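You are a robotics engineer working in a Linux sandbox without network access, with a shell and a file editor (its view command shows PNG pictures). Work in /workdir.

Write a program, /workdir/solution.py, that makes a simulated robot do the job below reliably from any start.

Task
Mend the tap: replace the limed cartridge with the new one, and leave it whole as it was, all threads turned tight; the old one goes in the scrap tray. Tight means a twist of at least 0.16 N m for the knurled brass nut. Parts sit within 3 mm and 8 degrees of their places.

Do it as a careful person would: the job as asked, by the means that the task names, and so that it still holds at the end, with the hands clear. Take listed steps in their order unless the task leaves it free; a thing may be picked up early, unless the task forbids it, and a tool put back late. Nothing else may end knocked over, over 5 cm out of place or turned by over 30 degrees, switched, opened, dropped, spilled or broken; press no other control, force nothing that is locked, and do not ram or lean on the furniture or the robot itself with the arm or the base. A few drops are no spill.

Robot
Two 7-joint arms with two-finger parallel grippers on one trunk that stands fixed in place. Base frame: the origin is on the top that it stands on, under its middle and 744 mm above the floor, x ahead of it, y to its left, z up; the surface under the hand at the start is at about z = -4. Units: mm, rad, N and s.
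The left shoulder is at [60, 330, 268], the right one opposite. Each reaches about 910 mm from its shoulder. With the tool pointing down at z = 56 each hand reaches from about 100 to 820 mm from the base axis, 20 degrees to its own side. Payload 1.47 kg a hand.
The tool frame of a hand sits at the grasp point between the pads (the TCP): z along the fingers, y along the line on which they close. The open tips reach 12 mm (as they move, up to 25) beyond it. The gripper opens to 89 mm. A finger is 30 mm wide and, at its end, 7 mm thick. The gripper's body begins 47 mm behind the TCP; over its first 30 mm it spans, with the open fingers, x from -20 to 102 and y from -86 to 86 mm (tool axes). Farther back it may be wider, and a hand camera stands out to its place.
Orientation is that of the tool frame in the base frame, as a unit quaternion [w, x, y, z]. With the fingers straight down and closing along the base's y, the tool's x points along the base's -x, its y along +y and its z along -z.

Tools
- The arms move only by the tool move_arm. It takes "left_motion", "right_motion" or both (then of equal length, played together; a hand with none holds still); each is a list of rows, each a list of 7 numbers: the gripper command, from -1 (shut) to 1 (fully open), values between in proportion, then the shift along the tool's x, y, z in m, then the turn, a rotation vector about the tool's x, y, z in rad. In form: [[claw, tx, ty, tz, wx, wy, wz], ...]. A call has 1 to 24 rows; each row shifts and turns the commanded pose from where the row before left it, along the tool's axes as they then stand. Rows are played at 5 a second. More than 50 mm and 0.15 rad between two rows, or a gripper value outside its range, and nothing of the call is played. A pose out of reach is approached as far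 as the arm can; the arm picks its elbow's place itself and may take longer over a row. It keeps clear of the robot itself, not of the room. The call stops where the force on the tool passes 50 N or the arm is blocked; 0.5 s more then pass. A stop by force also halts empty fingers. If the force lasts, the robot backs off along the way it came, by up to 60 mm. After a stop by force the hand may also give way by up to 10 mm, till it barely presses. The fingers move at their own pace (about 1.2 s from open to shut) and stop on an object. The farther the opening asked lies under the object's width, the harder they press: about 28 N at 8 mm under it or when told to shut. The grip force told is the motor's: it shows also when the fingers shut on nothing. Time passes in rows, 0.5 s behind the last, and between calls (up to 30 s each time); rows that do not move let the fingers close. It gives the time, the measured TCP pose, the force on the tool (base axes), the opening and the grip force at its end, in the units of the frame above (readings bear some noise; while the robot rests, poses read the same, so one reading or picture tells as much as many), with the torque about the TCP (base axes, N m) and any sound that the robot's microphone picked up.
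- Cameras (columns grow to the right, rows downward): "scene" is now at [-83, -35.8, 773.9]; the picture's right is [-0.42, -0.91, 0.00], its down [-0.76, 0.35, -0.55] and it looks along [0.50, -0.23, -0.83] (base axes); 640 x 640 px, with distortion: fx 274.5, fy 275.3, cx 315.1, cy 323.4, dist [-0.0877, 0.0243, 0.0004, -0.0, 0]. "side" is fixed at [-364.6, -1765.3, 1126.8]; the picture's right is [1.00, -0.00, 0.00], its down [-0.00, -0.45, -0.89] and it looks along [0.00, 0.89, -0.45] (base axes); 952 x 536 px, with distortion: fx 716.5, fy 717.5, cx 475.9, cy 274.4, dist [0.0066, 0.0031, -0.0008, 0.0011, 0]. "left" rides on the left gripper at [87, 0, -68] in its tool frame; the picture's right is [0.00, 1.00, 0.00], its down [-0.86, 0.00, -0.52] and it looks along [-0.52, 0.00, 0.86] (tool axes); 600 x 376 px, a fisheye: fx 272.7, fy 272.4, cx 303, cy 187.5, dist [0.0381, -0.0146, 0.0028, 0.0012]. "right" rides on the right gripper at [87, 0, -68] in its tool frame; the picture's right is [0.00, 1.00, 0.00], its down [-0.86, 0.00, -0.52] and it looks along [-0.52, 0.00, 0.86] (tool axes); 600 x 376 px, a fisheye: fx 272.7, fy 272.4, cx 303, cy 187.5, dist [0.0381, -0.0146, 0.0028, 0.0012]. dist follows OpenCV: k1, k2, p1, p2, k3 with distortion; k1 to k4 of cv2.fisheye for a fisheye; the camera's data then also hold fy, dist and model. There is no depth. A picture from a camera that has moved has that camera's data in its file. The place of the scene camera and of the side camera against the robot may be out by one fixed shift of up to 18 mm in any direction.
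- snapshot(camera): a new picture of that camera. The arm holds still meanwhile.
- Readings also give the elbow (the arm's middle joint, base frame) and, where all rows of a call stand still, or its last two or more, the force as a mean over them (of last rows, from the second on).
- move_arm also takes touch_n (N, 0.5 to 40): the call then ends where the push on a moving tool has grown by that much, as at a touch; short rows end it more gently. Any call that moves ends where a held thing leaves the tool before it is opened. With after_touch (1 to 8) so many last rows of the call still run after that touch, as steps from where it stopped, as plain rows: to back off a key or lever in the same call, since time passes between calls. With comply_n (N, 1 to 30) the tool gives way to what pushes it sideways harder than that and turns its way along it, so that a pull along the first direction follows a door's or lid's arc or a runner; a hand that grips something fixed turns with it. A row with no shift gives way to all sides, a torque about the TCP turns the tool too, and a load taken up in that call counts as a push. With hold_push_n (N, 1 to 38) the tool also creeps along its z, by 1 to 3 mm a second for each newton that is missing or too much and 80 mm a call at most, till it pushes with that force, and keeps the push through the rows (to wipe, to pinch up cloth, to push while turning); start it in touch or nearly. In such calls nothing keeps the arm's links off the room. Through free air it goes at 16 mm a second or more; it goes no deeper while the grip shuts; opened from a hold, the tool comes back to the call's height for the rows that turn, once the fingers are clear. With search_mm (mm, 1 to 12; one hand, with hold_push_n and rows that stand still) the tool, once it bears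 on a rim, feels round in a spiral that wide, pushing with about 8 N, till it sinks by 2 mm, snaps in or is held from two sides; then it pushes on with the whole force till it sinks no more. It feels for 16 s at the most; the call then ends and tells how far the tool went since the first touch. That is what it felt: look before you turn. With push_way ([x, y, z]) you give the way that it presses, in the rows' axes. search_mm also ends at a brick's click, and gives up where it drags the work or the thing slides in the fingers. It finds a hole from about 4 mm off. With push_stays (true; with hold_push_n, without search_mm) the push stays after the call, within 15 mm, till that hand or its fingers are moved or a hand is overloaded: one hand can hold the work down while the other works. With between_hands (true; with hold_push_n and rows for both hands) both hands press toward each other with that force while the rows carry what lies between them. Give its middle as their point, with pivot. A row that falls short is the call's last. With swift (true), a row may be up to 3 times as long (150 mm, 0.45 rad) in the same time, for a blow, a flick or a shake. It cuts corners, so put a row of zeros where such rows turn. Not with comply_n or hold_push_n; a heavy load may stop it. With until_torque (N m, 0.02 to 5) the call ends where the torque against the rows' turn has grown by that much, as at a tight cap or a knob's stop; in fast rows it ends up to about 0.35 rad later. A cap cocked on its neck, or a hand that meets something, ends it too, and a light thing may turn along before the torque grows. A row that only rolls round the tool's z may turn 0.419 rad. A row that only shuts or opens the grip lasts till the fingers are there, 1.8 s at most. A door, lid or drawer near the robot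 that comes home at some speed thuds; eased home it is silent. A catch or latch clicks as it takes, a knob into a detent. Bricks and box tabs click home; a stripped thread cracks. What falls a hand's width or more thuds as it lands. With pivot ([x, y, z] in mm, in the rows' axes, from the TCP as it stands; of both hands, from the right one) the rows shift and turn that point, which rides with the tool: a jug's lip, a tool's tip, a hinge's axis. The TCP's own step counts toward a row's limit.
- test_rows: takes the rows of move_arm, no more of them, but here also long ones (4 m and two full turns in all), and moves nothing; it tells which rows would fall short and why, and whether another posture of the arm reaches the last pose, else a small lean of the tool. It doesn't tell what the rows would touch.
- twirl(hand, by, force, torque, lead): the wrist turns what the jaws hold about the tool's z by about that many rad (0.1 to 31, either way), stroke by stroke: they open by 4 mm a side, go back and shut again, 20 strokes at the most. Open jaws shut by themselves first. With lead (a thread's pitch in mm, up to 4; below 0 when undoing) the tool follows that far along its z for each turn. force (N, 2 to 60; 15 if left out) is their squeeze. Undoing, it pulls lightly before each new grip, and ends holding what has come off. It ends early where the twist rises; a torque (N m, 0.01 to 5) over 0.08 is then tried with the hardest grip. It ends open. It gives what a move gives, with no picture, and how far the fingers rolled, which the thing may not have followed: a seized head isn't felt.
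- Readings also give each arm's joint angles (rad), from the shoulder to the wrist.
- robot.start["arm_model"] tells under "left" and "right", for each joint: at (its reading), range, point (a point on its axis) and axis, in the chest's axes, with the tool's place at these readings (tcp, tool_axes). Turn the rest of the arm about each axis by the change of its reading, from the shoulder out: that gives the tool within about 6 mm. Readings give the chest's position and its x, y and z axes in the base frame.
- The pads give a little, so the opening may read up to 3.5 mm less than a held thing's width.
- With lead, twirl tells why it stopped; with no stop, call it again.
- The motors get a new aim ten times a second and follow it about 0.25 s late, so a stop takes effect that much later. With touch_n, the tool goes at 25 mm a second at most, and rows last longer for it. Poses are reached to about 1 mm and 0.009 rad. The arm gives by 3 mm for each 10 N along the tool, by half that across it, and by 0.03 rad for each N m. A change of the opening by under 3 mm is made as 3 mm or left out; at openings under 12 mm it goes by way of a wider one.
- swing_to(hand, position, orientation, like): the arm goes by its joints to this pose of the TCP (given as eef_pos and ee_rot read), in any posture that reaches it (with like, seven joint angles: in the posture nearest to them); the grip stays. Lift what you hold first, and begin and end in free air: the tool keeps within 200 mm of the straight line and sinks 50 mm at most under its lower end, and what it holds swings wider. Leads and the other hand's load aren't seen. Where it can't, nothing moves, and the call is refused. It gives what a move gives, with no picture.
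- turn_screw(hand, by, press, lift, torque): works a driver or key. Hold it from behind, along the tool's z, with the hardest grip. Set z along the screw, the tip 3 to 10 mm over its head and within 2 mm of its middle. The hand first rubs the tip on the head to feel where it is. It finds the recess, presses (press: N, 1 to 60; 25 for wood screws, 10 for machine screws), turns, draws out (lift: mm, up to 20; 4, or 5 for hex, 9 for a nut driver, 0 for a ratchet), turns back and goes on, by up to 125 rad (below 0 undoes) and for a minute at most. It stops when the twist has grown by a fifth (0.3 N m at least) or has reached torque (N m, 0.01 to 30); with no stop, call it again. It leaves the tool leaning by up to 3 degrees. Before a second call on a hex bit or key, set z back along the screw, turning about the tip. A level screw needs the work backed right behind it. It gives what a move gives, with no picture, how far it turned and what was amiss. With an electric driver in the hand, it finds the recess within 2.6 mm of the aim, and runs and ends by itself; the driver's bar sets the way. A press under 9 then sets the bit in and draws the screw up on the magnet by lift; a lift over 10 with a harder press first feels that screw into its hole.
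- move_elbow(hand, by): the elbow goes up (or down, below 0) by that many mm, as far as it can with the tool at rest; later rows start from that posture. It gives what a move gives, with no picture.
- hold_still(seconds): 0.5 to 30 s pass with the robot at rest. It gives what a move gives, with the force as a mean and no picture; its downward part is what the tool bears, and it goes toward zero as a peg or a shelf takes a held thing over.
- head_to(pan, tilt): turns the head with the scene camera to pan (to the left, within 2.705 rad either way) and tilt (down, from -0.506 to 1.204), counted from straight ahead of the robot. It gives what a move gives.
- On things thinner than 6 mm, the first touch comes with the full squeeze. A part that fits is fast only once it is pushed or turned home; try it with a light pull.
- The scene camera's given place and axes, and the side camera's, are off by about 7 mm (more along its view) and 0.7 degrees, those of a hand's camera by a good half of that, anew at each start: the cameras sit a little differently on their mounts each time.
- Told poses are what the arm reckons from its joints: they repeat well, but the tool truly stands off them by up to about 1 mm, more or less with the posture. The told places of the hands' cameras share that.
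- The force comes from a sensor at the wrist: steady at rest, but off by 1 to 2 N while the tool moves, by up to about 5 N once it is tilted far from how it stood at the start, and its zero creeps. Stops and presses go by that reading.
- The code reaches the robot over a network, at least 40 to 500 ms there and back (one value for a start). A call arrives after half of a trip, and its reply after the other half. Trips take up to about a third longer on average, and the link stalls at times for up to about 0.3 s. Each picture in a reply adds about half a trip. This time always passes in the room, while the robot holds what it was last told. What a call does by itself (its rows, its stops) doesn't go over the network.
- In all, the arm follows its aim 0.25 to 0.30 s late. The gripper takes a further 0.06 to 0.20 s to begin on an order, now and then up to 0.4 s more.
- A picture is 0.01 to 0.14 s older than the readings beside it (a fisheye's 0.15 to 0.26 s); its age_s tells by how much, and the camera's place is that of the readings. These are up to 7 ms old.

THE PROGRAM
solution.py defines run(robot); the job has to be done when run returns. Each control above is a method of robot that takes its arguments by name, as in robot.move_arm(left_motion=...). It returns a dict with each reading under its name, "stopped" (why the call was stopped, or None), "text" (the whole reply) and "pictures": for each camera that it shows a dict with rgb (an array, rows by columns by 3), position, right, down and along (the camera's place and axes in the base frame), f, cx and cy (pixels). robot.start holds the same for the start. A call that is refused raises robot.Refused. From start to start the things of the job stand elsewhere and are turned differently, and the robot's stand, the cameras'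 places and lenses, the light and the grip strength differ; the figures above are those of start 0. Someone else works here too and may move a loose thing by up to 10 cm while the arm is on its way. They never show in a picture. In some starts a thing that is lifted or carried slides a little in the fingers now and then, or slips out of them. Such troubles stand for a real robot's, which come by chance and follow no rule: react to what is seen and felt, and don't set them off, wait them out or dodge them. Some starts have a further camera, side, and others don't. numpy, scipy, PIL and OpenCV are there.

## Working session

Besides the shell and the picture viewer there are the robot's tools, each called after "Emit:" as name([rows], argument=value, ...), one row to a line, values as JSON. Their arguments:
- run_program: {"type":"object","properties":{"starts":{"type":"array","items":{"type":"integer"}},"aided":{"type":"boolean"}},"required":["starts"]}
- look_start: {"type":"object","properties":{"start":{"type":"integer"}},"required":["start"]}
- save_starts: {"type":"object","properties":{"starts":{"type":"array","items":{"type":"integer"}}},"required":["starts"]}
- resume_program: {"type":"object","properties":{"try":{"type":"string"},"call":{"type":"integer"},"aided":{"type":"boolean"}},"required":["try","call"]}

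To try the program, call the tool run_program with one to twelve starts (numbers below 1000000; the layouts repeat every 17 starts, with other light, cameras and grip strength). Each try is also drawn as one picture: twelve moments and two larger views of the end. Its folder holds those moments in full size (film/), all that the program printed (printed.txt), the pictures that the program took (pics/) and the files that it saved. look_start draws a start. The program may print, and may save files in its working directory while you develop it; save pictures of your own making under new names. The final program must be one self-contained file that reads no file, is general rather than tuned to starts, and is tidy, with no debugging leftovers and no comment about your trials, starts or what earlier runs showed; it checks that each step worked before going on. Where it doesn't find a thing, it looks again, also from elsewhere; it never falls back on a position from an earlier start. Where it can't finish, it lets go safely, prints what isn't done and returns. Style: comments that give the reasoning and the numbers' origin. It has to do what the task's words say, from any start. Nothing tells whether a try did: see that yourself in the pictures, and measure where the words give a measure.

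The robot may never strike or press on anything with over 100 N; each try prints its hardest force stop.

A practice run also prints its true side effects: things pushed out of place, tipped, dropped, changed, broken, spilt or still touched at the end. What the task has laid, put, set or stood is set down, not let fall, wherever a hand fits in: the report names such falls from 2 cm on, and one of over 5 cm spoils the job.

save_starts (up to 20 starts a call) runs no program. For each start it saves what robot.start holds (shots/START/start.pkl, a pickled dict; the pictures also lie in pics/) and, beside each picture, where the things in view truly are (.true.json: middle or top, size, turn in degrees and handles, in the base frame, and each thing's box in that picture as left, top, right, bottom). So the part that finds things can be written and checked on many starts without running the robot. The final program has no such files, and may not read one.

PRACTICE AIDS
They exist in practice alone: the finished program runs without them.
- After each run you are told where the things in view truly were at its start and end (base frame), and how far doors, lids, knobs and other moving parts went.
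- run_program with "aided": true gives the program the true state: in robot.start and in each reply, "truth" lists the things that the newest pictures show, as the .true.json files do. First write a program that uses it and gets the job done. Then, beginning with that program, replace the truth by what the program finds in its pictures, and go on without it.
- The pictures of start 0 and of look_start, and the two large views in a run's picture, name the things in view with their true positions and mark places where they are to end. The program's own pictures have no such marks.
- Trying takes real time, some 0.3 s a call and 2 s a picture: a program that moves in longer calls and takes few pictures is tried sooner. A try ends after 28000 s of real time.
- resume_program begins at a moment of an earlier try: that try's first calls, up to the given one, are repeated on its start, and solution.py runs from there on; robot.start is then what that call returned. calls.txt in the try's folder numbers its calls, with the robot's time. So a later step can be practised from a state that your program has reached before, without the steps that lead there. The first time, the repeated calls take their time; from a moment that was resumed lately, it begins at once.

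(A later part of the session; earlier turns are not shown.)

```bash
cd /workdir && cat dev/p2.py
```

```text
# ---------------------------------------------------------------- the bench

STEM_TOP = 138.4     # the highest point of the tap without its lever
TIPPED = 0.23        # a loose lever tips by this much, onto the end of its arm
PITCHES = (-0.4, 1.1)   # between these the gripper's body stays off the mat with the tips on it
WAYS = np.vstack([circle(1), UP])


def bounds(points):
    """A convex block around points and under them, as how far they reach along each of WAYS."""
    return (points @ WAYS.T).max(axis=0)


def pitch_for(up):
    """The pitch that comes nearest to raising a direction given in tool axes, and what is then lacking."""
    middle = np.mean(PITCHES)
    wanted = middle + wrap(np.arctan2(up[0], -up[2]) - middle)
    pitch = np.clip(wanted, *PITCHES)
    return pitch, abs(wanted - pitch)


class Bench:
    """Where things are, and where that leaves room for the hand."""

    def __init__(self):
        self.tap = None       # the tap's axis at the board's top
        self.facing = None    # heading from the spout's mouth to the tap and on to the leaflet
        self.bare = []        # views from before any part came off the tap
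        self.used = []        # places chosen before for setting a part down
        upright, on_side, inverted = (turn([angle, 0, 0]) for angle in (0, np.pi / 2, np.pi))
        any_way = [upright, on_side, inverted]
        cartridge = Shape([(circle(15), 0, 34), (circle(9), 34, 54), (circle(5), 54, 78)], tinted_to=54)
        self.lever = Thing("lever", Shape([(circle(15.5), 0, 24.5), (oblong(10, 74, 7.7), 14.5, 23.5)]), "black",
                           [lean(0, TIPPED), upright, lean(0, 0.11) @ on_side, lean(0, 0.11) @ on_side.T, inverted],
                           16, 25, width=32, tips=2.5, seat=119.5, meets=STEM_TOP, push=44)
        self.cover = Thing("cover", Shape([(circle(25.5), 0, 43)], [(10, 44), (24, 0)]), "chrome", any_way,
                           28, 44, width=56, tips=10, seat=70, meets=109, straddle=28, push=36)
        self.nut = Thing("nut", Shape([(circle(22.5), 0, 35.5)], [(9.5, 35.5), (18.5, 0)]), "brass", any_way,
                         23.5, 36, width=47, tips=5, seat=73, meets=105, straddle=28)
        self.ring = Thing("ring", Shape([(circle(14.5), 0, 11)], [(9, 11), (9, 0)]), "red", any_way[:2],
                          14.5, 11, width=29, tips=1.2, seat=94, meets=114, straddle=22, push=5)
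        self.limed = Thing("limed cartridge", cartridge, "lime", any_way[:2],
                           15, 78.4, width=30, tips=15, seat=60, meets=84)
        self.new = Thing("new cartridge", cartridge, "blue", any_way[:2],
                         15, 78.4, width=18, tips=35.5, seat=60, meets=84, push=25)
        self.tray = Thing("scrap tray", Shape([(oblong(-54, 54, 54), 0, 25)]), "red", [upright], 55, 25)
        self.things = [self.lever, self.cover, self.nut, self.ring, self.limed, self.new, self.tray]

    @property
    def axes(self):
        return turn(UP * self.facing)

    def place(self, local):
        """The point that lies so far behind the tap, to its left and over the board."""
        return self.tap + np.asarray(local) @ self.axes.T

    def local(self, points):
        return (points - self.tap) @ self.axes

    def on_tap(self, point):
        return norm(flat(point - self.tap)) < 15 and point[2] > self.tap[2] + 50

    def in_tray(self, points):
        return abs((points - self.tray.at) @ self.tray.axes)[..., :2].max(axis=-1) < 52

    def floor(self, points, thing):
        """Height of what a thing would lie on at these points: table, board, tap plate or tray."""
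        back, left, _ = self.local(points).T
        # A thing on the table has its middle well outside the board, so 8 mm are allowed for error.
        height = np.where((abs(left) < 308) & (abs(back - TAP_OFF) < 138), 0, -12)
        height = self.tap[2] + np.where(np.maximum(abs(back), abs(left)) < 52, 8, height)
        if thing is self.tray or self.tray.at is None:
            return height
        return np.where(self.in_tray(points), self.tray.at[2] + 4, height)

    def blocks(self, skip):
        """All that stands about, but for one thing."""
        solids = [circle(80) + [60, y, 330] for y in (-330, 330)] + [circle(70) + UP * 900]   # the robot
        solids += map(self.place, (circle(29) + UP * STEM_TOP,           # the tap
                                   oblong(-102, 0, 12) + UP * 62,        # its spout
                                   circle(15) + [-25, 260, 14],          # a small block on the board
                                   oblong(-50, 50, 50) + UP * 8))        # the tap's plate
        solids += [self.place(oblong(-15, 15, 15) + stop) for stop in oblong(-45, 45, 45) + UP * 8]
        solids += [thing.points for thing in self.things
                   if thing is not skip and thing.at is not None and not self.on_tap(thing.at)]
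        return np.array([bounds(points) for points in solids])

    def room(self, points, blocks):
        """Least distance of points from blocks and from the leaflet.

        That stands 155 mm or more behind the tap, leans back and is 255 mm high.
        """
        back, _, up = self.local(points).T
        return min(((points @ WAYS.T)[:, None] - blocks).max(axis=2).min(),
                   np.maximum(0.9 * (150 + 0.45 * up - back), up - 255).min())

    def yaw_room(self, hand, part, foot):
        """The yaws that the wrist allows for gripping a part at a place, and the room at each."""
        yaws = hand.easy_yaw(foot) + np.arange(-11, 12) * np.pi / 16
        points, blocks = hand_points(part.gape), self.blocks(part)
        return yaws, np.array([self.room(foot + UP * part.hold + points @ down(yaw).T, blocks) for yaw in yaws])

    def stands_free(self, part):
        """Whether a part is upright on the mat, and so near nothing that it might lean on it."""
        return (part.axes[2, 2] > 0.9 and self.floor(part.middle, part) == self.tap[2]
                and self.room(part.points, self.blocks(part)) > 3)

    def parking_poses(self, hand, other):
        """Poses of the tool, the best first, that set its load on a free part of the mat, upright if it can be."""
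        part, load = hand.load, hand.load_points()
        blocks, fingers = self.blocks(part), hand_points(hand.opening + GAPE)
        pitch, _ = pitch_for(hand.grasp[1] @ part.rests[0][2])
        places, poses = [], []
        for local in product(range(-80, 101, 20), range(-240, 241, 20), [0]):
            place = self.place(local)
            free = self.room(place[None], blocks) - part.radius
            if 280 < hand.span(place) < 660 and free > 20:
                # A part that may topple or roll needs mat around it; and the other arm needs room.
                edge = MAT[1] - abs(local[0] - TAP_OFF)
                cramp = max(0, 270 - other.span(place), 270 - norm(flat(other.pos - place)))
                again = sum(norm(place - old) < 30 for old in self.used)
                places.append((0.5 * min(free, 55) + 0.15 * min(edge, 70) - 0.03 * norm(local)
                               - 0.5 * cramp - 10 * again, place))
        for merit, place in sorted(places, key=lambda entry: -entry[0])[:25]:
            yaws, rooms = self.yaw_room(hand, part, place)
            for yaw in yaws:
                axes = down(yaw, pitch)
                pos = hand.pos_to_set(place, axes)
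                room = min(self.room(pos + fingers @ axes.T, blocks), self.room(pos + load @ axes.T, blocks) - 10)
                on_mat = abs(self.local(pos + load @ axes.T)[:, 0] - TAP_OFF).max() < MAT[1]
                wrist = hand.span(pos - 247 * axes[:, 2])
                if room > 6 and on_mat and 250 < wrist < 670:
                    poses.append((merit + 15 * np.mean(rooms > 15) + min(room, 30)
                                  - 3 * abs(wrap(yaw - yaw_of(hand.axes))), pos, axes))
        return [pose[1:] for pose in sorted(poses, key=lambda pose: -pose[0])]

    def rescue_poses(self, hand, part):
        """Poses of the tool, the best first, for gripping a part that lies anyhow across its widest.

        Gripped at one end of the range of pitches and set down at the other, it gets a quarter turn.
        """
        top, blocks, width = part.axes[:, 2], self.blocks(part), 2 * part.radius
        # High on the part, so that the fingers' corners are off the mat when it stands again.
        centre = part.at + top * min(0.62 * part.height, 25)
        if abs(top[2]) < 0.5:
            yaws = heading(top) + np.array([0, np.pi])
        elif part is self.lever:
            yaws = part.way + np.array([0, np.pi]) + (np.pi / 2 if top[2] < 0 else 0)
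        else:
            yaws = hand.easy_yaw(centre) + np.linspace(-2.2, 2.2, 15)
        if part is self.lever and top[2] < 0.5:
            # It has to turn about its arm, so one finger passes that, on the last 12 mm of the hub.
            centre = part.at - top * 3
            blocks = np.vstack([blocks, bounds(part.points[part.shape.points[:, 0] > 20])])
        fingers, shut, poses = hand_points(width + GAPE), hand_points(width), []
        for yaw, pitch, aside, rise in product(yaws, (-0.4, -0.2, 0, 0.4, 0.8, 1.0), (0, -6, 6), (0, 5)):
            axes = down(yaw, pitch)
            pos = centre + axes @ [aside, 0, 10 - tip_reach(width)]
            pos[2] = max(pos[2], part.points[:, 2].min() + 1.5 - (shut @ axes[2]).min()) + rise
            room = self.room(pos + fingers @ axes.T, blocks)
            _, lacking = pitch_for(top @ axes)
            if room > 0:
                poses.append((min(room, 6) - 12 * lacking - 3 * abs(pitch) - 0.3 * (abs(aside) + rise)
                              - 0.3 * abs(hand.twist(pos, axes)), pos, axes))
        return [pose[1:] for pose in sorted(poses, key=lambda pose: -pose[0])]

    def tap_solids(self):
        return [self.place(np.vstack([outline + UP * low, outline + UP * high])) for outline, low, high
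                in ((circle(28), 8, 114), (circle(6), 114, STEM_TOP), (oblong(-100, 0, 11), 30, 60))]

    def spot(self, views, thing, rest, place, reach=16.0, swing=np.pi):
        """The likeliest pose (likeness, foot, axes) of a loose thing that lies so near a place."""
        for view in views:
            view.hide(self.tap_solids())
        round_from_above = thing not in (self.lever, self.tray) and abs(rest[2, 2]) > 0.9
        return fit(views, thing, rest, place, [reach, reach, 0, 0 if round_from_above else swing], self.floor)

    def spot_on_tap(self, views, part, reach=3.0):
        """The likeliest pose of a part on the tap, at any height at which it may rest there."""
        for view in views:
            view.hide([])
        play = (part.meets - part.seat) / 2
        return fit(views, part, np.eye(3), self.tap + UP * (part.seat + play) + part.shape.middle,
                   [reach, reach, play + 5, np.pi if part is self.lever else 0])

    def sighting(self, views, thing, around):
        """The likeliest pose of a thing anywhere in the views, however it may lie."""
        found = [(0, None, None) if thing is self.tray else self.spot_on_tap(views, thing)]
        for view in views + self.bare:
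            view.hide(self.tap_solids())
        for place, rest in product(patches(views, thing, flat(around) + UP * self.tap[2]), thing.rests):
            merit, foot, axes = self.spot(views, thing, rest, place)
            # What looked the same before the part came off is something else, and so are the
            # leaflet's drawings.
            old = 0 if thing in (self.new, self.tray) else likeness(self.bare, thing, foot[None], axes[None])[0]
            if self.local(foot)[0] < 200:
                found.append((merit - max(old - 0.2, 0), foot, axes))
        return max(found, key=lambda pose: pose[0])

    def is_bare(self, view, points):
        """Whether the mat is still bare under those of the points that hang low over it."""
        view.hide(self.tap_solids() + [thing.points for thing in self.things if thing.at is not None])
        local = self.local(points)
        local = local[(local[:, 2] < 80) & (abs(local[:, 0] - TAP_OFF) < MAT[1] - 6) & (abs(local[:, 1]) < 240)
                      & (abs(local[:, :2]).max(axis=1) > 70)]
        pixels = view.project(self.place(flat(local)))
        return np.sum(view.shows(pixels) & ~is_mat(view.sample(pixels))) < 4
```

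```bash
cd /workdir && cat dev/p1a.py dev/p1b.py
```

```text
# ---------------------------------------------------------------- cameras and the board

MAT = np.array([297.0, 127.0])   # half length and half width of the board's green mat
TAP_OFF = 10.0                   # the tap's nest is this far from the mat's middle, spoutward


class View:
    """A picture with its camera, and the solids in front that hide part of it."""

    def __init__(self, picture, mount=np.zeros(6), in_front=()):
        self.picture, self.in_front = picture, in_front
        self.rgb = cv2.GaussianBlur(np.float32(picture["rgb"]), (0, 0), 0.7)
        self.tints = {}
        self.remount(mount)
        self.hide([])

    def remount(self, mount):
        """Correct the told pose by a turn and a shift, both in the camera's own axes."""
        told = np.array([self.picture[name] for name in ("right", "down", "along")], float).T
        self.axes = told @ turn(mount[:3])
        self.pos = np.array(self.picture["position"], float) + told @ mount[3:]

    def project(self, points):
        lens, k = self.picture, self.picture["dist"]
        local = (points - self.pos) @ self.axes
        radius = norm(local[..., :2], axis=-1) + 1e-9
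        angle = np.arctan2(radius, local[..., 2])
        if lens["model"] == "fisheye":
            bent = angle * np.polyval([*k[3::-1], 1], angle ** 2)
        else:
            bent = np.tan(np.minimum(angle, 1.2))
            bent = bent * np.polyval([k[4], k[1], k[0], 1], bent ** 2)
        return local[..., :2] * (bent / radius)[..., None] * [lens["f"], lens["fy"]] + [lens["cx"], lens["cy"]]

    def hide(self, solids):
        """Mark what can't be seen: outside the round field, behind the hand and behind these."""
        rows, columns = self.rgb.shape[:2]
        field = cv2.circle(np.zeros((rows, columns), np.float32), (columns // 2, rows // 2), columns // 2, 1, -1)
        for points in (*self.in_front, *solids):
            cv2.fillConvexPoly(field, cv2.convexHull(np.int32(self.project(points))), 0)
        self.field = cv2.erode(field, np.ones((9, 9)), borderValue=0)

    def shows(self, pixels):
        return self.sample(pixels, self.field) > 0.5

    def tint(self, name):
        if name not in self.tints:
            self.tints[name] = tint_map(self.rgb, name)
        return self.tints[name]

    def sample(self, pixels, image=None):
        """Values of the picture, or of an image made from it, at pixels; 0 outside."""
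        image = self.rgb if image is None else image
        spots = np.float32(pixels).reshape(-1, 2)
        rows = np.resize(spots, (len(spots) // 1024 + 1, 1024, 2))   # remap wants a short grid
        values = cv2.remap(image, rows, None, cv2.INTER_LINEAR)
        return values.reshape(-1, *image.shape[2:])[:len(spots)].reshape(pixels.shape[:-1] + image.shape[2:])


def is_mat(rgb):
    """The mat is a dark green in any light: more green than red, and not blue."""
    red, green, blue = np.moveaxis(rgb, -1, 0)
    return (green > 1.1 * red + 2) & (green > 0.82 * blue) & (green < 175) & (red < 130)


def find_mat(views):
    """Middle and heading of the mat to about a cm, by laying its outline over a map of green."""
    cell = 6.0
    ticks = np.arange(-110, 111) * cell
    size = tuple(int(2 * half / cell) for half in MAT)
    wider = tuple(cells + 10 for cells in size)
    best = (-1.0, None, None)
    for facing in np.arange(0, np.pi, 0.035):
        grid = [400, 0, 7] + ticks[:, None, None] * level(facing) + ticks[:, None] * level(facing + np.pi / 2)
        green = np.float32(np.any([is_mat(view.sample(view.project(grid))) for view in views], axis=0))
        inside, with_rim = (cv2.boxFilter(green, -1, box, normalize=False, borderType=cv2.BORDER_CONSTANT)
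                            for box in (size, wider))
        merit = (inside - 2 * (with_rim - inside)) / np.prod(size)
        if merit.max() > best[0]:
            best = (merit.max(), grid[np.unravel_index(merit.argmax(), merit.shape)], facing)
    return best


def mat_rim(middle, facing):
    """Points along the mat's rim, and the way out from each."""
    back, left = level(facing), level(facing + np.pi / 2)
    rim = [(middle + out * depth + along * run, out)
           for sign in (-1, 1)
           for out, depth, along, half in ((sign * back, MAT[1], left, MAT[0]), (sign * left, MAT[0], back, MAT[1]))
           for run in np.arange(8 - half, half - 4, 8)]
    return map(np.array, zip(*rim))


def peak_offset(values, index):
    """Where between its samples each row of values peaks, by a parabola through three."""
    rows, index = np.arange(len(values)), np.clip(index, 1, values.shape[1] - 2)
    before, peak, after = (values[rows, index + step] for step in (-1, 0, 1))
    return index + np.clip((after - before) / (2 * (2 * peak - before - after) + 1e-6), -1, 1)


def rim_edges(view, points, outward, reach):
    """Look across the mat's expected rim for the step from green to brighter wood."""
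    pixels = view.project(points)
    along = view.project(points + np.cross(outward, UP)) - pixels
    normal = along[:, ::-1] * [1, -1] / norm(along, axis=1, keepdims=True)
    normal *= np.sign(np.sum(normal * (view.project(points + outward) - pixels), axis=1, keepdims=True))
    steps = np.arange(-reach - 4, reach + 5)
    line = view.sample(pixels[:, None] + steps[:, None] * normal[:, None])
    green, red = is_mat(line), line[..., 0]
    rise = red[:, 5:-3] - red[:, 3:-5]
    edge = (green[:, :-8] & green[:, 1:-7] & ~green[:, 6:-2] & ~green[:, 8:]
            & (rise > 10) & (rise >= np.roll(rise, -1, axis=1)) & (red[:, 5:-3] > 1.5 * red[:, :-8]))
    # Blur lets the bright side of an edge eat about 0.4 px into the dark one.
    offset = peak_offset(rise, edge.argmax(axis=1)) - reach + 0.4
    return edge.any(axis=1), pixels + offset[:, None] * normal, normal


def calibrate(views, middle, facing):
    """Fit the mat's pose, but for its height, and the hand camera's mount to the rim in several views.

    Returns the mat's middle and heading, the mount, and how many rim points fit to half a pixel.
    """
    guess = np.array([*np.zeros(6), *middle[:2], facing])
    # How far each may be off: the mount by the data sheet, the mat by the first look at it.
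    spread = np.array([0.01] * 3 + [5.0] * 3 + [30, 30, 0.1])

    def rim(state):
        for view in views:
            view.remount(state[:6])
        return mat_rim(np.array([*state[6:8], middle[2]]), state[8])

    def misses(state, edges, reach):
        points, _ = rim(state)
        gaps = np.concatenate([np.sum((view.project(points) - pixels) * normal, axis=1)[seen]
                               for view, (seen, pixels, normal) in zip(views, edges)])
        # The arc tangent keeps edges that aren't the rim from pulling.
        return np.r_[np.arctan(4 * gaps / reach), (state - guess) / spread]

    state = guess
    for reach in (30, 16, 8, 4, 3):
        points, outward = rim(state)
        edges = [rim_edges(view, points, outward, reach) for view in views]
        state = least_squares(misses, state, x_scale=spread, args=(edges, reach)).x
    return np.array([*state[6:8], middle[2]]), state[8], state[:6], np.sum(abs(misses(state, edges, 4)) < 0.46)


# ---------------------------------------------------------------- finding things

def ramp(value, none, full):
    return np.clip((value - none) / (full - none), 0, 1)


def tint_map(rgb, tint):
    """How well, from 0 to 1, each pixel fits a colour. Ratios of channels outlast light and shade."""
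    red, green, blue = np.moveaxis(np.log((rgb + 8) / 84), -1, 0)   # the mat's green is about 0
    warm, cold = red - green, blue - green                          # the mat's are -0.3 and -0.05
    return np.float32(np.prod({
        "red": [ramp(warm, 0.45, 0.75)],
        "blue": [ramp(cold, 0.12, 0.3), ramp(cold - warm, 0.4, 0.7)],
        "brass": [ramp(cold, -0.25, -0.6), ramp(warm, -0.2, -0.05), ramp(warm, 0.8, 0.55)],
        "black": [ramp(warm - 0.3 * green, -0.2, -0.03), ramp(green, 0.35, -0.1), ramp(warm, 0.5, 0.3)],
        "chrome": [ramp(np.maximum(warm, 0.3 * green - 0.3), -0.2, -0.1), ramp(warm, 0.25, 0.12),
                   ramp(abs(cold), 0.4, 0.25), ramp(green, -0.8, -0.4)],
        "lime": [ramp(warm, -0.15, -0.02), ramp(warm, 0.8, 0.5), ramp(green, -0.7, -0.3)],
    }[tint], axis=0))


def circle(radius):
    return level(np.arange(24) * np.pi / 12) * radius


def oblong(start, end, half_width):
    return np.array([[start, -half_width, 0], [end, -half_width, 0],
                     [end, half_width, 0], [start, half_width, 0]], float)


class Shape:
    """The edges of a thing made of upright prisms (outline, low, high), with holes (radius, height).

    An edge is kept as points, each with its direction and the two faces that meet there.
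    """

    def __init__(self, prisms, holes=(), tinted_to=np.inf):
        edges, self.solids = [], []

        def add(start, end, face, other_face, out):
            count = max(round(norm(end - start) / 6), 1)
            edges.extend((start + (end - start) * (step + 0.5) / count, end - start, face, other_face, out)
                         for step in range(count))

        for outline, low, high in prisms:
            ends = np.roll(outline, -1, axis=0)
            walls = unit(np.cross(ends - outline, UP))
            self.solids.append((np.vstack([walls, UP, -UP]), np.r_[np.sum(walls * outline, axis=1), high, -low]))
            for start, end, wall, last_wall in zip(outline, ends, walls, np.roll(walls, 1, axis=0)):
                add(start + UP * low, end + UP * low, wall, -UP, wall - UP)
                add(start + UP * high, end + UP * high, wall, UP, wall + UP)
                add(start + UP * low, start + UP * high, wall, last_wall, wall + last_wall)
        for radius, height in holes:
            face, rim = (UP if height else -UP), circle(radius)
            for start, end in zip(rim, np.roll(rim, -1, axis=0)):
                add(start + UP * height, end + UP * height, face, 0 * face, -start)
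        self.points, self.along, self.face, self.other_face, self.out = map(np.array, zip(*edges))
        self.sharp = np.sum(self.face * self.other_face, axis=1) < 0.5
        self.tinted = self.points[:, 2] <= tinted_to
        self.middle = UP * self.points[:, 2].max() / 2

    def edges_seen(self, view, feet, axes):
        """The edge points that show at each pose: its number, pixel, way out, and if on the outline."""
        eye = np.einsum("nij,ni->nj", axes, view.pos - feet)
        one, other = (eye @ face.T > np.sum(face * self.points, axis=1) for face in (self.face, self.other_face))
        pose, edge = np.nonzero((one != other) | (one & self.sharp))
        out = unit(np.cross(self.along[edge], eye[pose] - self.points[edge]))
        out *= np.sign(np.sum(out * self.out[edge], axis=1, keepdims=True))
        # Where one prism stands before or behind another, a ray just beside the edge hits the thing.
        for normals, limits in self.solids if len(self.solids) > 1 else ():
            beside = self.points[edge] + 1.5 * out
            pace = (eye[pose] - beside) @ normals.T + 1e-9
            crossing = (limits - beside @ normals.T) / pace
            free = np.where(pace < 0, crossing, -9).max(axis=1) > np.where(pace > 0, crossing, 9).min(axis=1)
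            pose, edge, out = pose[free], edge[free], out[free]
        pixels, beside = (view.project(feet[pose] + np.einsum("nij,nj->ni", axes[pose], points))
                          for points in (self.points[edge], self.points[edge] + out))
        return pose, pixels, unit(beside - pixels), (one != other)[pose, edge] & self.tinted[edge]


@dataclass(eq=False)
class Thing:
    """The tray or a part of the tap, as measured. Its own heights count from its foot."""
    name: str
    shape: Shape
    tint: str
    rests: list          # the ways in which it can lie, but for its heading; the proper one first
    radius: float
    height: float
    width: float = 0     # across the place where it is gripped
    tips: float = 0      # height of the fingertips in that grip
    seat: float = 0      # height of its foot on the whole tap
    meets: float = 0     # height of its foot where it first has to fit closely
    straddle: float = 0  # opening at which the fingertips bear on its top and miss the stem
    push: float = 0      # force that it may take to go home
    at: np.ndarray = None                                  # where its foot was last known to be
    axes: np.ndarray = field(default_factory=lambda: np.eye(3))   # z up its axis, x along an arm

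    @property
    def hold(self):
        """Height of the TCP over the foot in the grip."""
        return self.tips + tip_reach(self.width)

    @property
    def gape(self):
        return self.width + GAPE

    @property
    def way(self):
        return heading(self.axes[:, 0])

    @property
    def middle(self):
        return self.at + self.axes @ self.shape.middle

    @property
    def points(self):
        return self.at + self.shape.points @ self.axes.T


def likeness(views, thing, feet, axes, blur=1.0):
    """How well a thing at each pose explains the pictures: about 0.1 where it isn't, 0.6 where it is.

    Half is for contrast across its edges, half for its colour being inside its outline and not outside.
    """
    sums = np.zeros((2, 3, len(feet)))
    for view in views:
        pose, pixels, out, outline = thing.shape.edges_seen(view, feet, axes)
        step = norm(view.sample(pixels - out * blur) - view.sample(pixels + out * blur), axis=1)
        inside, outside = (view.sample(pixels + out * side * (blur + 1.5), view.tint(thing.tint))
                           for side in (-1, 1))
        seen = view.shows(pixels)
        sums += [[np.bincount(pose, weights, len(feet)) for weights in (value * edges * seen, edges * seen, edges)]
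                 for value, edges in ((step / (step + 25), np.ones(len(pose))), (inside - outside, outline))]
    # Hidden edges don't count against a pose so long as half of them show.
    return np.mean(sums[:, 0] / np.maximum(sums[:, 1], 0.5 * sums[:, 2]), axis=0)


def fit(views, thing, rest, middle, spread, floor=None):
    """The likeliest pose near a guess, as (likeness, foot, axes), by ever closer random tries.

    The thing is turned like rest but for its heading. The spread is that of x, y, z and heading;
    if a floor is given, the thing lies on that.
    """
    shape, dice = thing.shape, np.random.default_rng(0)
    rise = -((shape.points - shape.middle) @ rest[2]).min()
    brood = 5 * 2 ** (np.count_nonzero(spread) - 2)
    tries = [*middle, 0] + dice.uniform(-1, 1, (40 * brood, 4)) * spread
    for scatter in (5, 4, 3, 2.2, 1.5, 1, 0.6, 0.4, 0.2, 0):
        if floor:
            tries[:, 2] = floor(tries[:, :3], thing) + rise
        axes = turn(tries[:, 3:] * UP) @ rest
        feet = tries[:, :3] - axes @ shape.middle
        merit = likeness(views, thing, feet, axes, 1 + 0.4 * scatter)
        best = tries[np.argsort(-merit)[:10]]
        steps = dice.normal(size=(10 * brood, 4)) * np.minimum(spread, [scatter] * 3 + [0.08 * scatter ** 2])
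        # Half of the tries keep their heading, so that a good one isn't lost while the place is sought.
        steps[::2, 3] *= 0.1
        tries = np.vstack([best, np.repeat(best, brood, axis=0) + steps])
    return merit.max(), feet[merit.argmax()], axes[merit.argmax()]


def patches(views, thing, around, count=6):
    """The places within 280 mm of a point where the pictures agree best on the thing's colour."""
    cell = 4.0
    ticks = np.arange(-70, 71) * cell
    grid = around + UP * 0.7 * min(thing.height, 2 * thing.radius) + ticks[:, None, None] * [1, 0, 0] + ticks[:, None] * [0, 1, 0]
    seen = [view.shows(view.project(grid)) for view in views]
    colour = [view.sample(view.project(grid), view.tint(thing.tint)) for view in views]
    colour = np.sum(np.multiply(colour, seen), axis=0) / np.maximum(np.sum(seen, axis=0), len(views) / 2)
    size = int(2 * thing.radius / cell) | 1
    merit = cv2.blur(colour, (size, size)) - cv2.blur(colour, (2 * size + 1, 2 * size + 1))
    for _ in range(count):
        if merit.max() > 0.05:
            place = grid[np.unravel_index(merit.argmax(), merit.shape)]
            merit[norm(grid - place, axis=2) < thing.radius + 15] = 0
            yield place
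```

```bash
cd /workdir && cat dev/build.sh dev/dbg.py dev/inject.py dev/lib.py dev/sum.py dev/mp.py; cat /tmp/cfg.py
```

```text
#!/bin/bash
cd /workdir
if [ "$1" = final ]; then cat dev/p0.py dev/p1a.py dev/p1b.py dev/p2.py dev/p3.py | grep -v '#D$' > solution.py
else cat dev/p0.py dev/p1a.py dev/p1b.py dev/p2.py dev/p3.py dev/dbg.py "$@" > solution.py; fi
python -c "import solution; solution.Bench()"; python -m pyflakes solution.py 2>/dev/null; wc -l solution.py

# ======== development only
import pickle, time
NAMES={'lever':'lever','cover':'cover','nut':'brass nut','ring':'pressure ring','limed cartridge':'limed cartridge','new cartridge':'new cartridge','tray':'scrap tray','scrap tray':'scrap tray','body':'tap body'}
def T(o,name):
    for t in o.get('truth') or []:
        if NAMES[name] in t['name'] and 'centre' in t and 'goal' not in t['name']: return t
def say(s,t='',*parts):
    x=''; o=s.rig.reading
    for n in parts:
        n=getattr(n,'name',n); q=T(o,n)
        if q: x+=f" | {n} {q['centre']} y{q['yaw']} t{q['tilt']} in {(s.axes.T@(q['centre']-s.pos)).round(1).tolist()}"
    print(t,'t',o['time'],s.side[0],s.pos.tolist(),'yaw',round(np.degrees(yaw_of(s.axes))),'F',s.force.round(1).tolist(),'M',s.read('moment').tolist(),'w',s.opening,x,[l[:90] for l in o['text'].split('\n') if not l.startswith(('left','right','chest','head','time')) and 'as was asked' not in l])
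Hand.say=say
_n=[0]; _last=[{}]
def seen(s,t,thing,merit,foot,axes):
    q=T(_last[0],thing.name); x=''
    if foot is None: return print(t,thing.name,'none')
    if q:
        c=foot+axes@[29.5*(thing.name=='lever'),0,thing.height/2]
        x=f"err {(c-q['centre']).round(1).tolist()} truetilt {q['tilt']}"+(f" dyaw {np.degrees(wrap(heading(axes[:,0])-np.radians(q['yaw']-90))):.1f}" if thing.name=='lever' else '')
    print(t,thing.name,'pic',_n[0],f'merit {merit:.2f}',foot.round(1).tolist(),'tilt',round(np.degrees(np.arccos(np.clip(axes[2,2],-1,1)))),x)
Hand.seen=seen
if 'Job' in globals():
    _init=Job.__init__
    class Spy:
        def __init__(s,r,job): s.r,s.job=r,job
        def __getattr__(s,n): return getattr(s.r,n)
        def snapshot(s,camera):
            o=s.r.snapshot(camera=camera); _n[0]+=1; j=s.job; h=j.hand; B=j.bench
            old={t['name']:t for t in _last[0].get('truth') or [] if 'centre' in t}; old.update({t['name']:t for t in o.get('truth') or [] if 'centre' in t}); _last[0]={'truth':list(old.values())}
            pickle.dump({'pic':o['pictures'][camera],'truth':o.get('truth'),'p':h.pos,'R':h.axes,'w':h.opening,'side':h.side,'mount':j.mount,'tap':B.tap,'facing':B.facing,'things':[(t.at,t.axes) for t in B.things],'load':h.load and h.load_points()},open(f'{_n[0]:03d}.pkl','wb'))
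            return o
    def init(s,robot): _init(s,Spy(robot,s)); globals()['JOB']=s
    Job.__init__=init
_play=Hand.play
def play(s,rows,**k):
    try: return _play(s,rows,**k)
    finally:
        if any(w in s.rig.reading['text'] for w in ('leant','heard','left the','slip')): s.say('  EVENT')
Hand.play=play
_move=Job.move; _rng=[]
def move(s,part,deliver,tries=7):
    if not _rng: _rng.append(np.random.default_rng(int(abs(s.bench.tap).sum())+SEED))
    r=_rng[0]; first=[r.random()<PROB.get(part.name,PROB.get('all',0))]
    def d(part):
        if first[0]:
            first[0]=False; h=s.hand; rad=r.uniform(*RAD); a=r.uniform(-3.14,3.14)
            s.go_over(s.bench.tap+level(a+s.bench.facing)*rad,down(yaw_of(h.axes)) if abs(h.twist(s.bench.tap,h.axes))<2.5 else s.tap_axes(0))
            v=h.axes.T@level(r.uniform(0,6.28))*r.uniform(0,20)/1000; c=(h.opening+12)/OPEN*2-1
            s.rig.robot.move_arm(**{h.side+'_motion':[[c,*map(float,v),0,0,0]]*3})
            print('INJECT',part.name,round(rad),round(np.degrees(a)))
            h.play([h.row()])
        deliver(part)
    _move(s,part,d,tries)
Job.move=move
import glob,pickle,re,time,json,os
for f in ('p0','p1a','p1b','p2'):
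    if os.path.exists(f'/workdir/dev/{f}.py'): exec(open(f'/workdir/dev/{f}.py').read())
exec(open('/workdir/dev/dbg.py').read())
np.set_printoptions(suppress=True,linewidth=200,precision=2)
def ld(f): return pickle.load(open(f,'rb'))
def start_truth(s):
    tr=[]
    for f in glob.glob(f'/workdir/shots/{s}/**/*.true.json',recursive=True):
        j=json.load(open(f)); tr+=j if isinstance(j,list) else j.get('things',[])
    return {'truth':tr}
def draw(v,th,foot,axes,text='',half=50,sc=1.6):
    _,px,out,ol=th.shape.edges_seen(v,foot[None],axes[None]); c=np.int32(np.clip(px.mean(0),half,[600-half,376-half]))-half
    i=cv2.resize(np.ascontiguousarray(v.picture['rgb'][c[1]:c[1]+2*half,c[0]:c[0]+2*half,::-1]),None,fx=sc,fy=sc,interpolation=cv2.INTER_CUBIC)
    for p,o in zip(px,ol): cv2.circle(i,tuple(np.int32((p-c+.5)*sc)),0,(0,255,255) if o else (255,255,0),-1)
    i=np.ascontiguousarray(i[::-1,::-1]); cv2.putText(i,text,(2,11),0,0.4,(255,0,255),1); return i
def sheet(ims,cols,out='/tmp/a.png'):
    while len(ims)%cols: ims.append(ims[0]*0)
    cv2.imwrite(out,np.vstack([np.hstack(ims[r:r+cols]) for r in range(0,len(ims),cols)]))
def mkview(d,mo): return View(d['pic'],mo,[d['p']+q@d['R'].T for q in finger_points(d['w'])])
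def load_state(f):
    d=ld(f); B=Bench(); B.tap,B.facing=d['tap'],d['facing']
    for t,(a,x) in zip(B.things,d['things']): t.at,t.axes=a,x
    v=View(d['pic'],d['mount'],[d['p']+q@d['R'].T for q in finger_points(d['w'])+([d['load']] if d['load'] is not None else [])])
    return d,B,v
def masked(v): return np.ascontiguousarray(np.uint8(v.picture['rgb'][:,:,::-1]*(0.7+.3*v.field[...,None])+[60,0,0]*(1-v.field[...,None])))
import sys,glob,re
for d in sorted(glob.glob(f'/workdir/runs/{sys.argv[1]}_start*'),key=lambda d:int(re.search(r'start(\d+)',d).group(1))):
    L=[l for l in open(d+'/printed.txt').read().split('\n') if l]
    ts=[re.search(r' t ([\d.]+)',l) for l in L]; ts=[t.group(1) for t in ts if t]
    print('==',d.split('/')[-1],ts[-1:],[l[:110] for l in L if l.startswith(('Stopped','Trace','Going'))],'DONE' if any(l.startswith('The tap is m') for l in L) else 'FAILED')
    for l in L:
        t=re.search(r' t ([\d.]+)',l); t=t.group(1) if t else ''
        if 'EVENT' in l and not ('pop' in l or 'snap' in l or 'left the' in l): print('    EVENT',t,l[l.rfind('['):][:130])
        if l.startswith(('Trying','RETRY not','INJECT')): print('   ',l[:150])
    f=lambda x:repr(x).replace("'",'').replace(', ',' ')
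    print('    gaps',f([l.split()[1][:2]+l.split('gap ')[1].split()[0] for l in L if l.startswith('TOUCH')]),'home',f([l.split(' t ')[0].split()[-1] for l in L if l.startswith('HOME')]),'still',f([l.split()[1][:2]+l.split('merit 0')[1][:3] for l in L if l.startswith('still') and 'merit 0' in l]),'aim',f([l.split()[1][:4] for l in L if l.startswith('AIMED')]))
import sys,cv2,numpy as np,pickle
# montage of pkl pictures: mp.py out cols scale [crop=..] files
out,cols,sc=sys.argv[1],int(sys.argv[2]),float(sys.argv[3]); fs=sys.argv[4:]; crop=None
if '=' in fs[0]: crop=list(map(int,fs[0][5:].split(','))); fs=fs[1:]
ims=[]
for f in fs:
    i=pickle.load(open(f,'rb'))['pic']['rgb'][:,:,::-1]
    if crop: i=i[crop[1]:crop[3],crop[0]:crop[2]]
    i=cv2.resize(np.ascontiguousarray(i[::-1,::-1]),None,fx=sc,fy=sc,interpolation=cv2.INTER_CUBIC if sc>1 else cv2.INTER_AREA)
    cv2.putText(i,f.split('start')[1][:-4][:22],(2,11),0,0.4,(0,255,255),1); ims.append(i)
while len(ims)%cols: ims.append(ims[0]*0)
cv2.imwrite(out,np.vstack([np.hstack(ims[r:r+cols]) for r in range(0,len(ims),cols)]))
SEED=0; PROB={'all':0.6}; RAD=(0,70)
```

```bash
cd /workdir && python dev/sum.py 017; grep -v '^$' runs/017_start3/printed.txt | cut -c1-330 | head -50; ls runs/017_start3; tail -60 runs/017_start3/calls.txt | cut -c1-250 | head -30
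```

```text
== 017_start2 ['366.2'] ['Stopped: the nut is nowhere to be seen.'] FAILED
    INJECT nut 11 0
    Trying again: the nut slipped in the fingers.
    Trying again: the nut is nowhere to be seen.
    Trying again: the nut is nowhere to be seen.
    Trying again: the nut is nowhere to be seen.
    Trying again: the nut is nowhere to be seen.
    Trying again: the nut is nowhere to be seen.
    gaps [] home [] still [] aim []
== 017_start3 ['202.1'] ['Stopped: the left arm does not reach [511. 329. 203.].', 'Stopped: the left arm does not reach [498. 338. 300.].'] FAILED
    INJECT lever 37 -179
    Trying again: the lever slipped in the fingers.
    EVENT 168.0 ['heard: thud']
    Trying again: the left arm does not reach [511. 329. 203.].
    Trying again: the left arm does not reach [511. 329. 203.].
    Trying again: the left arm does not reach [511. 329. 203.].
    Trying again: the left arm does not reach [511. 329. 203.].
    Trying again: the left arm does not reach [511. 329. 203.].
    gaps [] home [] still [] aim []
== 017_start7 ['629.1'] ['Stopped: the left arm does not reach [662. 112. 202.].', 'Stopped: the left arm does not reach [623. 119. 300.].'] FAILED
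    INJECT nut 45 100
    Trying again: the nut slipped in the fingers.
    RETRY not bare
    INJECT new cartridge 62 167
    Trying again: the new cartridge slipped in the fingers.
    Trying again: the left arm does not reach [662. 112. 202.].
    Trying again: the left arm does not reach [662. 112. 202.].
    Trying again: the left arm does not reach [662. 112. 202.].
    Trying again: the left arm does not reach [662. 112. 202.].
    Trying again: the left arm does not reach [662. 112. 202.].
    gaps [] home [] still [nu.81 nu.64 sc.81 li.81 ne.76 ne.73] aim []
== 017_start11 ['164.3'] ['Stopped: the right arm does not reach [238. 106. 203.].', 'Stopped: the right arm does not reach [177. 118. 300.].'] FAILED
    INJECT lever 19 -111
    Trying again: the lever slipped in the fingers.
    Trying again: the right arm does not reach [238. 106. 203.].
    Trying again: the right arm does not reach [238. 106. 203.].
    Trying again: the right arm does not reach [238. 106. 203.].
    Trying again: the right arm does not reach [238. 106. 203.].
    Trying again: the right arm does not reach [238. 106. 203.].
    gaps [] home [] still [] aim []
CAL [409.18744656 167.35588856   7.        ] 2.178638003654166 [-2.35971925e-03  2.27084037e-03  2.07867141e-04 -1.18675653e+00
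 -3.52697582e+00  2.78433665e+00] 640 0.558854648880097 [403.51382593 175.09526996 127.13187703]
CAL [409.17786569 167.35093685   8.32486757] 5.320360341659175 [-2.41865481e-03  2.36669453e-03  8.99315088e-05 -1.22826505e+00
 -2.85719822e+00  1.64937150e+00] 642 0.55806719296141 [403.55056416 175.0443869  128.46743169]
SIGHT scrap tray pic 6 merit 0.76 [240.3, 122.1, 8.3] tilt 0 err [1.3, 0.1, 0.8] truetilt 0
SIGHT new cartridge pic 6 merit 0.69 [409.5, 57.9, 8.3] tilt 0 err [-0.5, -0.1, 0.5] truetilt 0
take t 42.8 l [403.2, 175.4, 155.3] yaw 125 F [-0.3, 0.1, 0.1] M [-0.05, -0.01, 0.01] w 31.9  | lever [386.0, 199.0, 140.0] y-145.0 t0 in [-29.2, 0.7, 15.3] []
  EVENT t 43.7 l [403.0, 175.7, 164.0] yaw 125 F [0.2, -0.1, -0.5] M [0.01, 0.02, 0.01] w 31.9  ['heard: pop']
POP t 43.7 l [403.0, 175.7, 164.0] yaw 125 F [0.2, -0.1, -0.5] M [0.01, 0.02, 0.01] w 31.9  | lever [386.0, 200.0, 149.0] y-145.0 t0 in [-29.7, 0.1, 15.0] | body [389.0, 196.0, 50.0] y-145.0 t0 in [-24.7, -0.5, 114.0] ['heard: pop']
off t 46.9 l [402.8, 175.0, 187.8] yaw 125 F [0.0, 0.4, -0.7] M [-0.07, -0.01, -0.01] w 31.9  | lever [386.0, 199.0, 173.0] y-145.0 t0 in [-29.3, 0.2, 14.8] | body [389.0, 196.0, 50.0] y-145.0 t0 in [-25.1, -1.2, 137.8] []
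INJECT lever 37 -179
Trying again: the lever slipped in the fingers.
RETRY t 51.0 l [377.3, 198.3, 188.3] yaw 125 F [-0.1, 0.3, -0.1] M [-0.04, -0.02, 0.01] w 0.0  | lever [361.0, 72.0, 20.0] y107.0 t90 in [94.8, 85.8, 167.9] []
SIGHT lever pic 10 merit 0.30 [648.8, 158.1, 20.8] tilt 180 err [265.8, 66.4, -11.7] truetilt 90 dyaw -155.2
SIGHT lever pic 14 merit 0.42 [350.0, 99.1, 32.8] tilt 180 err [-0.6, -0.5, 0.3] truetilt 90 dyaw -86.5
SIGHT lever pic 18 merit 0.56 [340.7, 95.6, 24.1] tilt 90 err [0.4, -0.7, 0.9] truetilt 90 dyaw -89.6
take t 140.2 l [338.1, 94.3, 38.4] yaw -163 F [-0.1, -0.3, -0.2] M [0.03, -0.03, 0.0] w 31.5  | lever [361.0, 72.0, 20.0] y109.0 t90 in [15.1, 28.0, 18.6] []
down t 157.1 l [498.3, 334.1, 32.6] yaw 157 F [-0.8, -3.6, -9.7] M [-0.04, -0.19, -0.03] w 31.5  | lever [508.0, 297.0, 38.0] y-16.0 t28 in [15.4, 30.5, 18.3] []
  EVENT t 168.0 l [512.0, 329.9, 203.8] yaw 65 F [0.0, -5.9, -11.3] M [0.03, -0.05, 0.0] w 88.8  ['heard: thud']
Trying again: the left arm does not reach [511. 329. 203.].
RETRY t 177.6 l [508.0, 330.7, 202.9] yaw -134 F [0.1, -5.8, -11.2] M [0.01, -0.02, 0.0] w 88.8  | lever [460.0, 265.0, 23.0] y146.0 t176 in [-81.1, 10.2, 179.7] []
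Trying again: the left arm does not reach [511. 329. 203.].
RETRY t 183.7 l [506.3, 332.2, 201.7] yaw -133 F [0.1, -5.4, -11.0] M [-0.05, -0.02, 0.0] w 88.8  | lever [460.0, 265.0, 23.0] y146.0 t176 in [-82.7, 9.8, 177.9] []
Trying again: the left arm does not reach [511. 329. 203.].
RETRY t 189.9 l [503.8, 334.1, 199.9] yaw -132 F [0.4, -5.8, -11.0] M [0.0, 0.02, -0.01] w 88.8  | lever [460.0, 265.0, 23.0] y146.0 t176 in [-83.2, 9.4, 176.0] []
Trying again: the left arm does not reach [511. 329. 203.].
RETRY t 196.0 l [502.1, 335.5, 199.0] yaw -131 F [0.1, -5.9, -11.2] M [0.02, -0.03, 0.0] w 88.8  | lever [460.0, 265.0, 23.0] y146.0 t176 in [-83.3, 10.2, 175.1] []
Trying again: the left arm does not reach [511. 329. 203.].
RETRY t 202.1 l [500.4, 336.4, 197.5] yaw -130 F [-0.2, -5.7, -11.1] M [0.0, -0.06, -0.01] w 88.8  | lever [460.0, 265.0, 23.0] y146.0 t176 in [-84.3, 10.2, 173.1] []
Stopped: the left arm does not reach [511. 329. 203.].
Stopped: the left arm does not reach [498. 338. 300.].
Not done: take off the lever, take off the cover, take off the nut, take off the ring, scrap the limed cartridge, put on the new cartridge, put on the ring, put on the nut, put on the cover, put on the lever
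001.pkl
002.pkl
003.pkl
004.pkl
005.pkl
006.pkl
007.pkl
008.pkl
009.pkl
010.pkl
011.pkl
012.pkl
013.pkl
014.pkl
015.pkl
016.pkl
017.pkl
018.pkl
019.pkl
020.pkl
021.pkl
022.pkl
calls.txt
film
film.png
pics
printed.txt
solution.py
56 115.1 s snapshot
57 125.4 s test_rows
58 127.2 s move_arm
59 129.2 s move_arm
60 135.8 s move_arm
61 136.7 s move_arm
62 137.7 s move_arm
63 138.7 s move_arm
64 140.2 s move_arm
65 141.0 s test_rows
66 144.0 s move_arm
67 147.3 s move_arm
68 147.6 s snapshot
69 149.2 s move_arm
70 153.1 s move_arm
71 154.1 s move_arm
72 155.0 s move_arm
73 156.0 s move_arm
74 157.1 s move_arm
75 158.5 s move_arm
76 159.9 s move_arm
77 161.4 s move_arm
78 163.2 s move_arm
79 168.0 s move_arm
80 168.2 s snapshot
81 171.1 s move_arm
82 171.3 s snapshot
83 174.2 s move_arm
84 174.4 s snapshot
85 175.7 s move_arm
```

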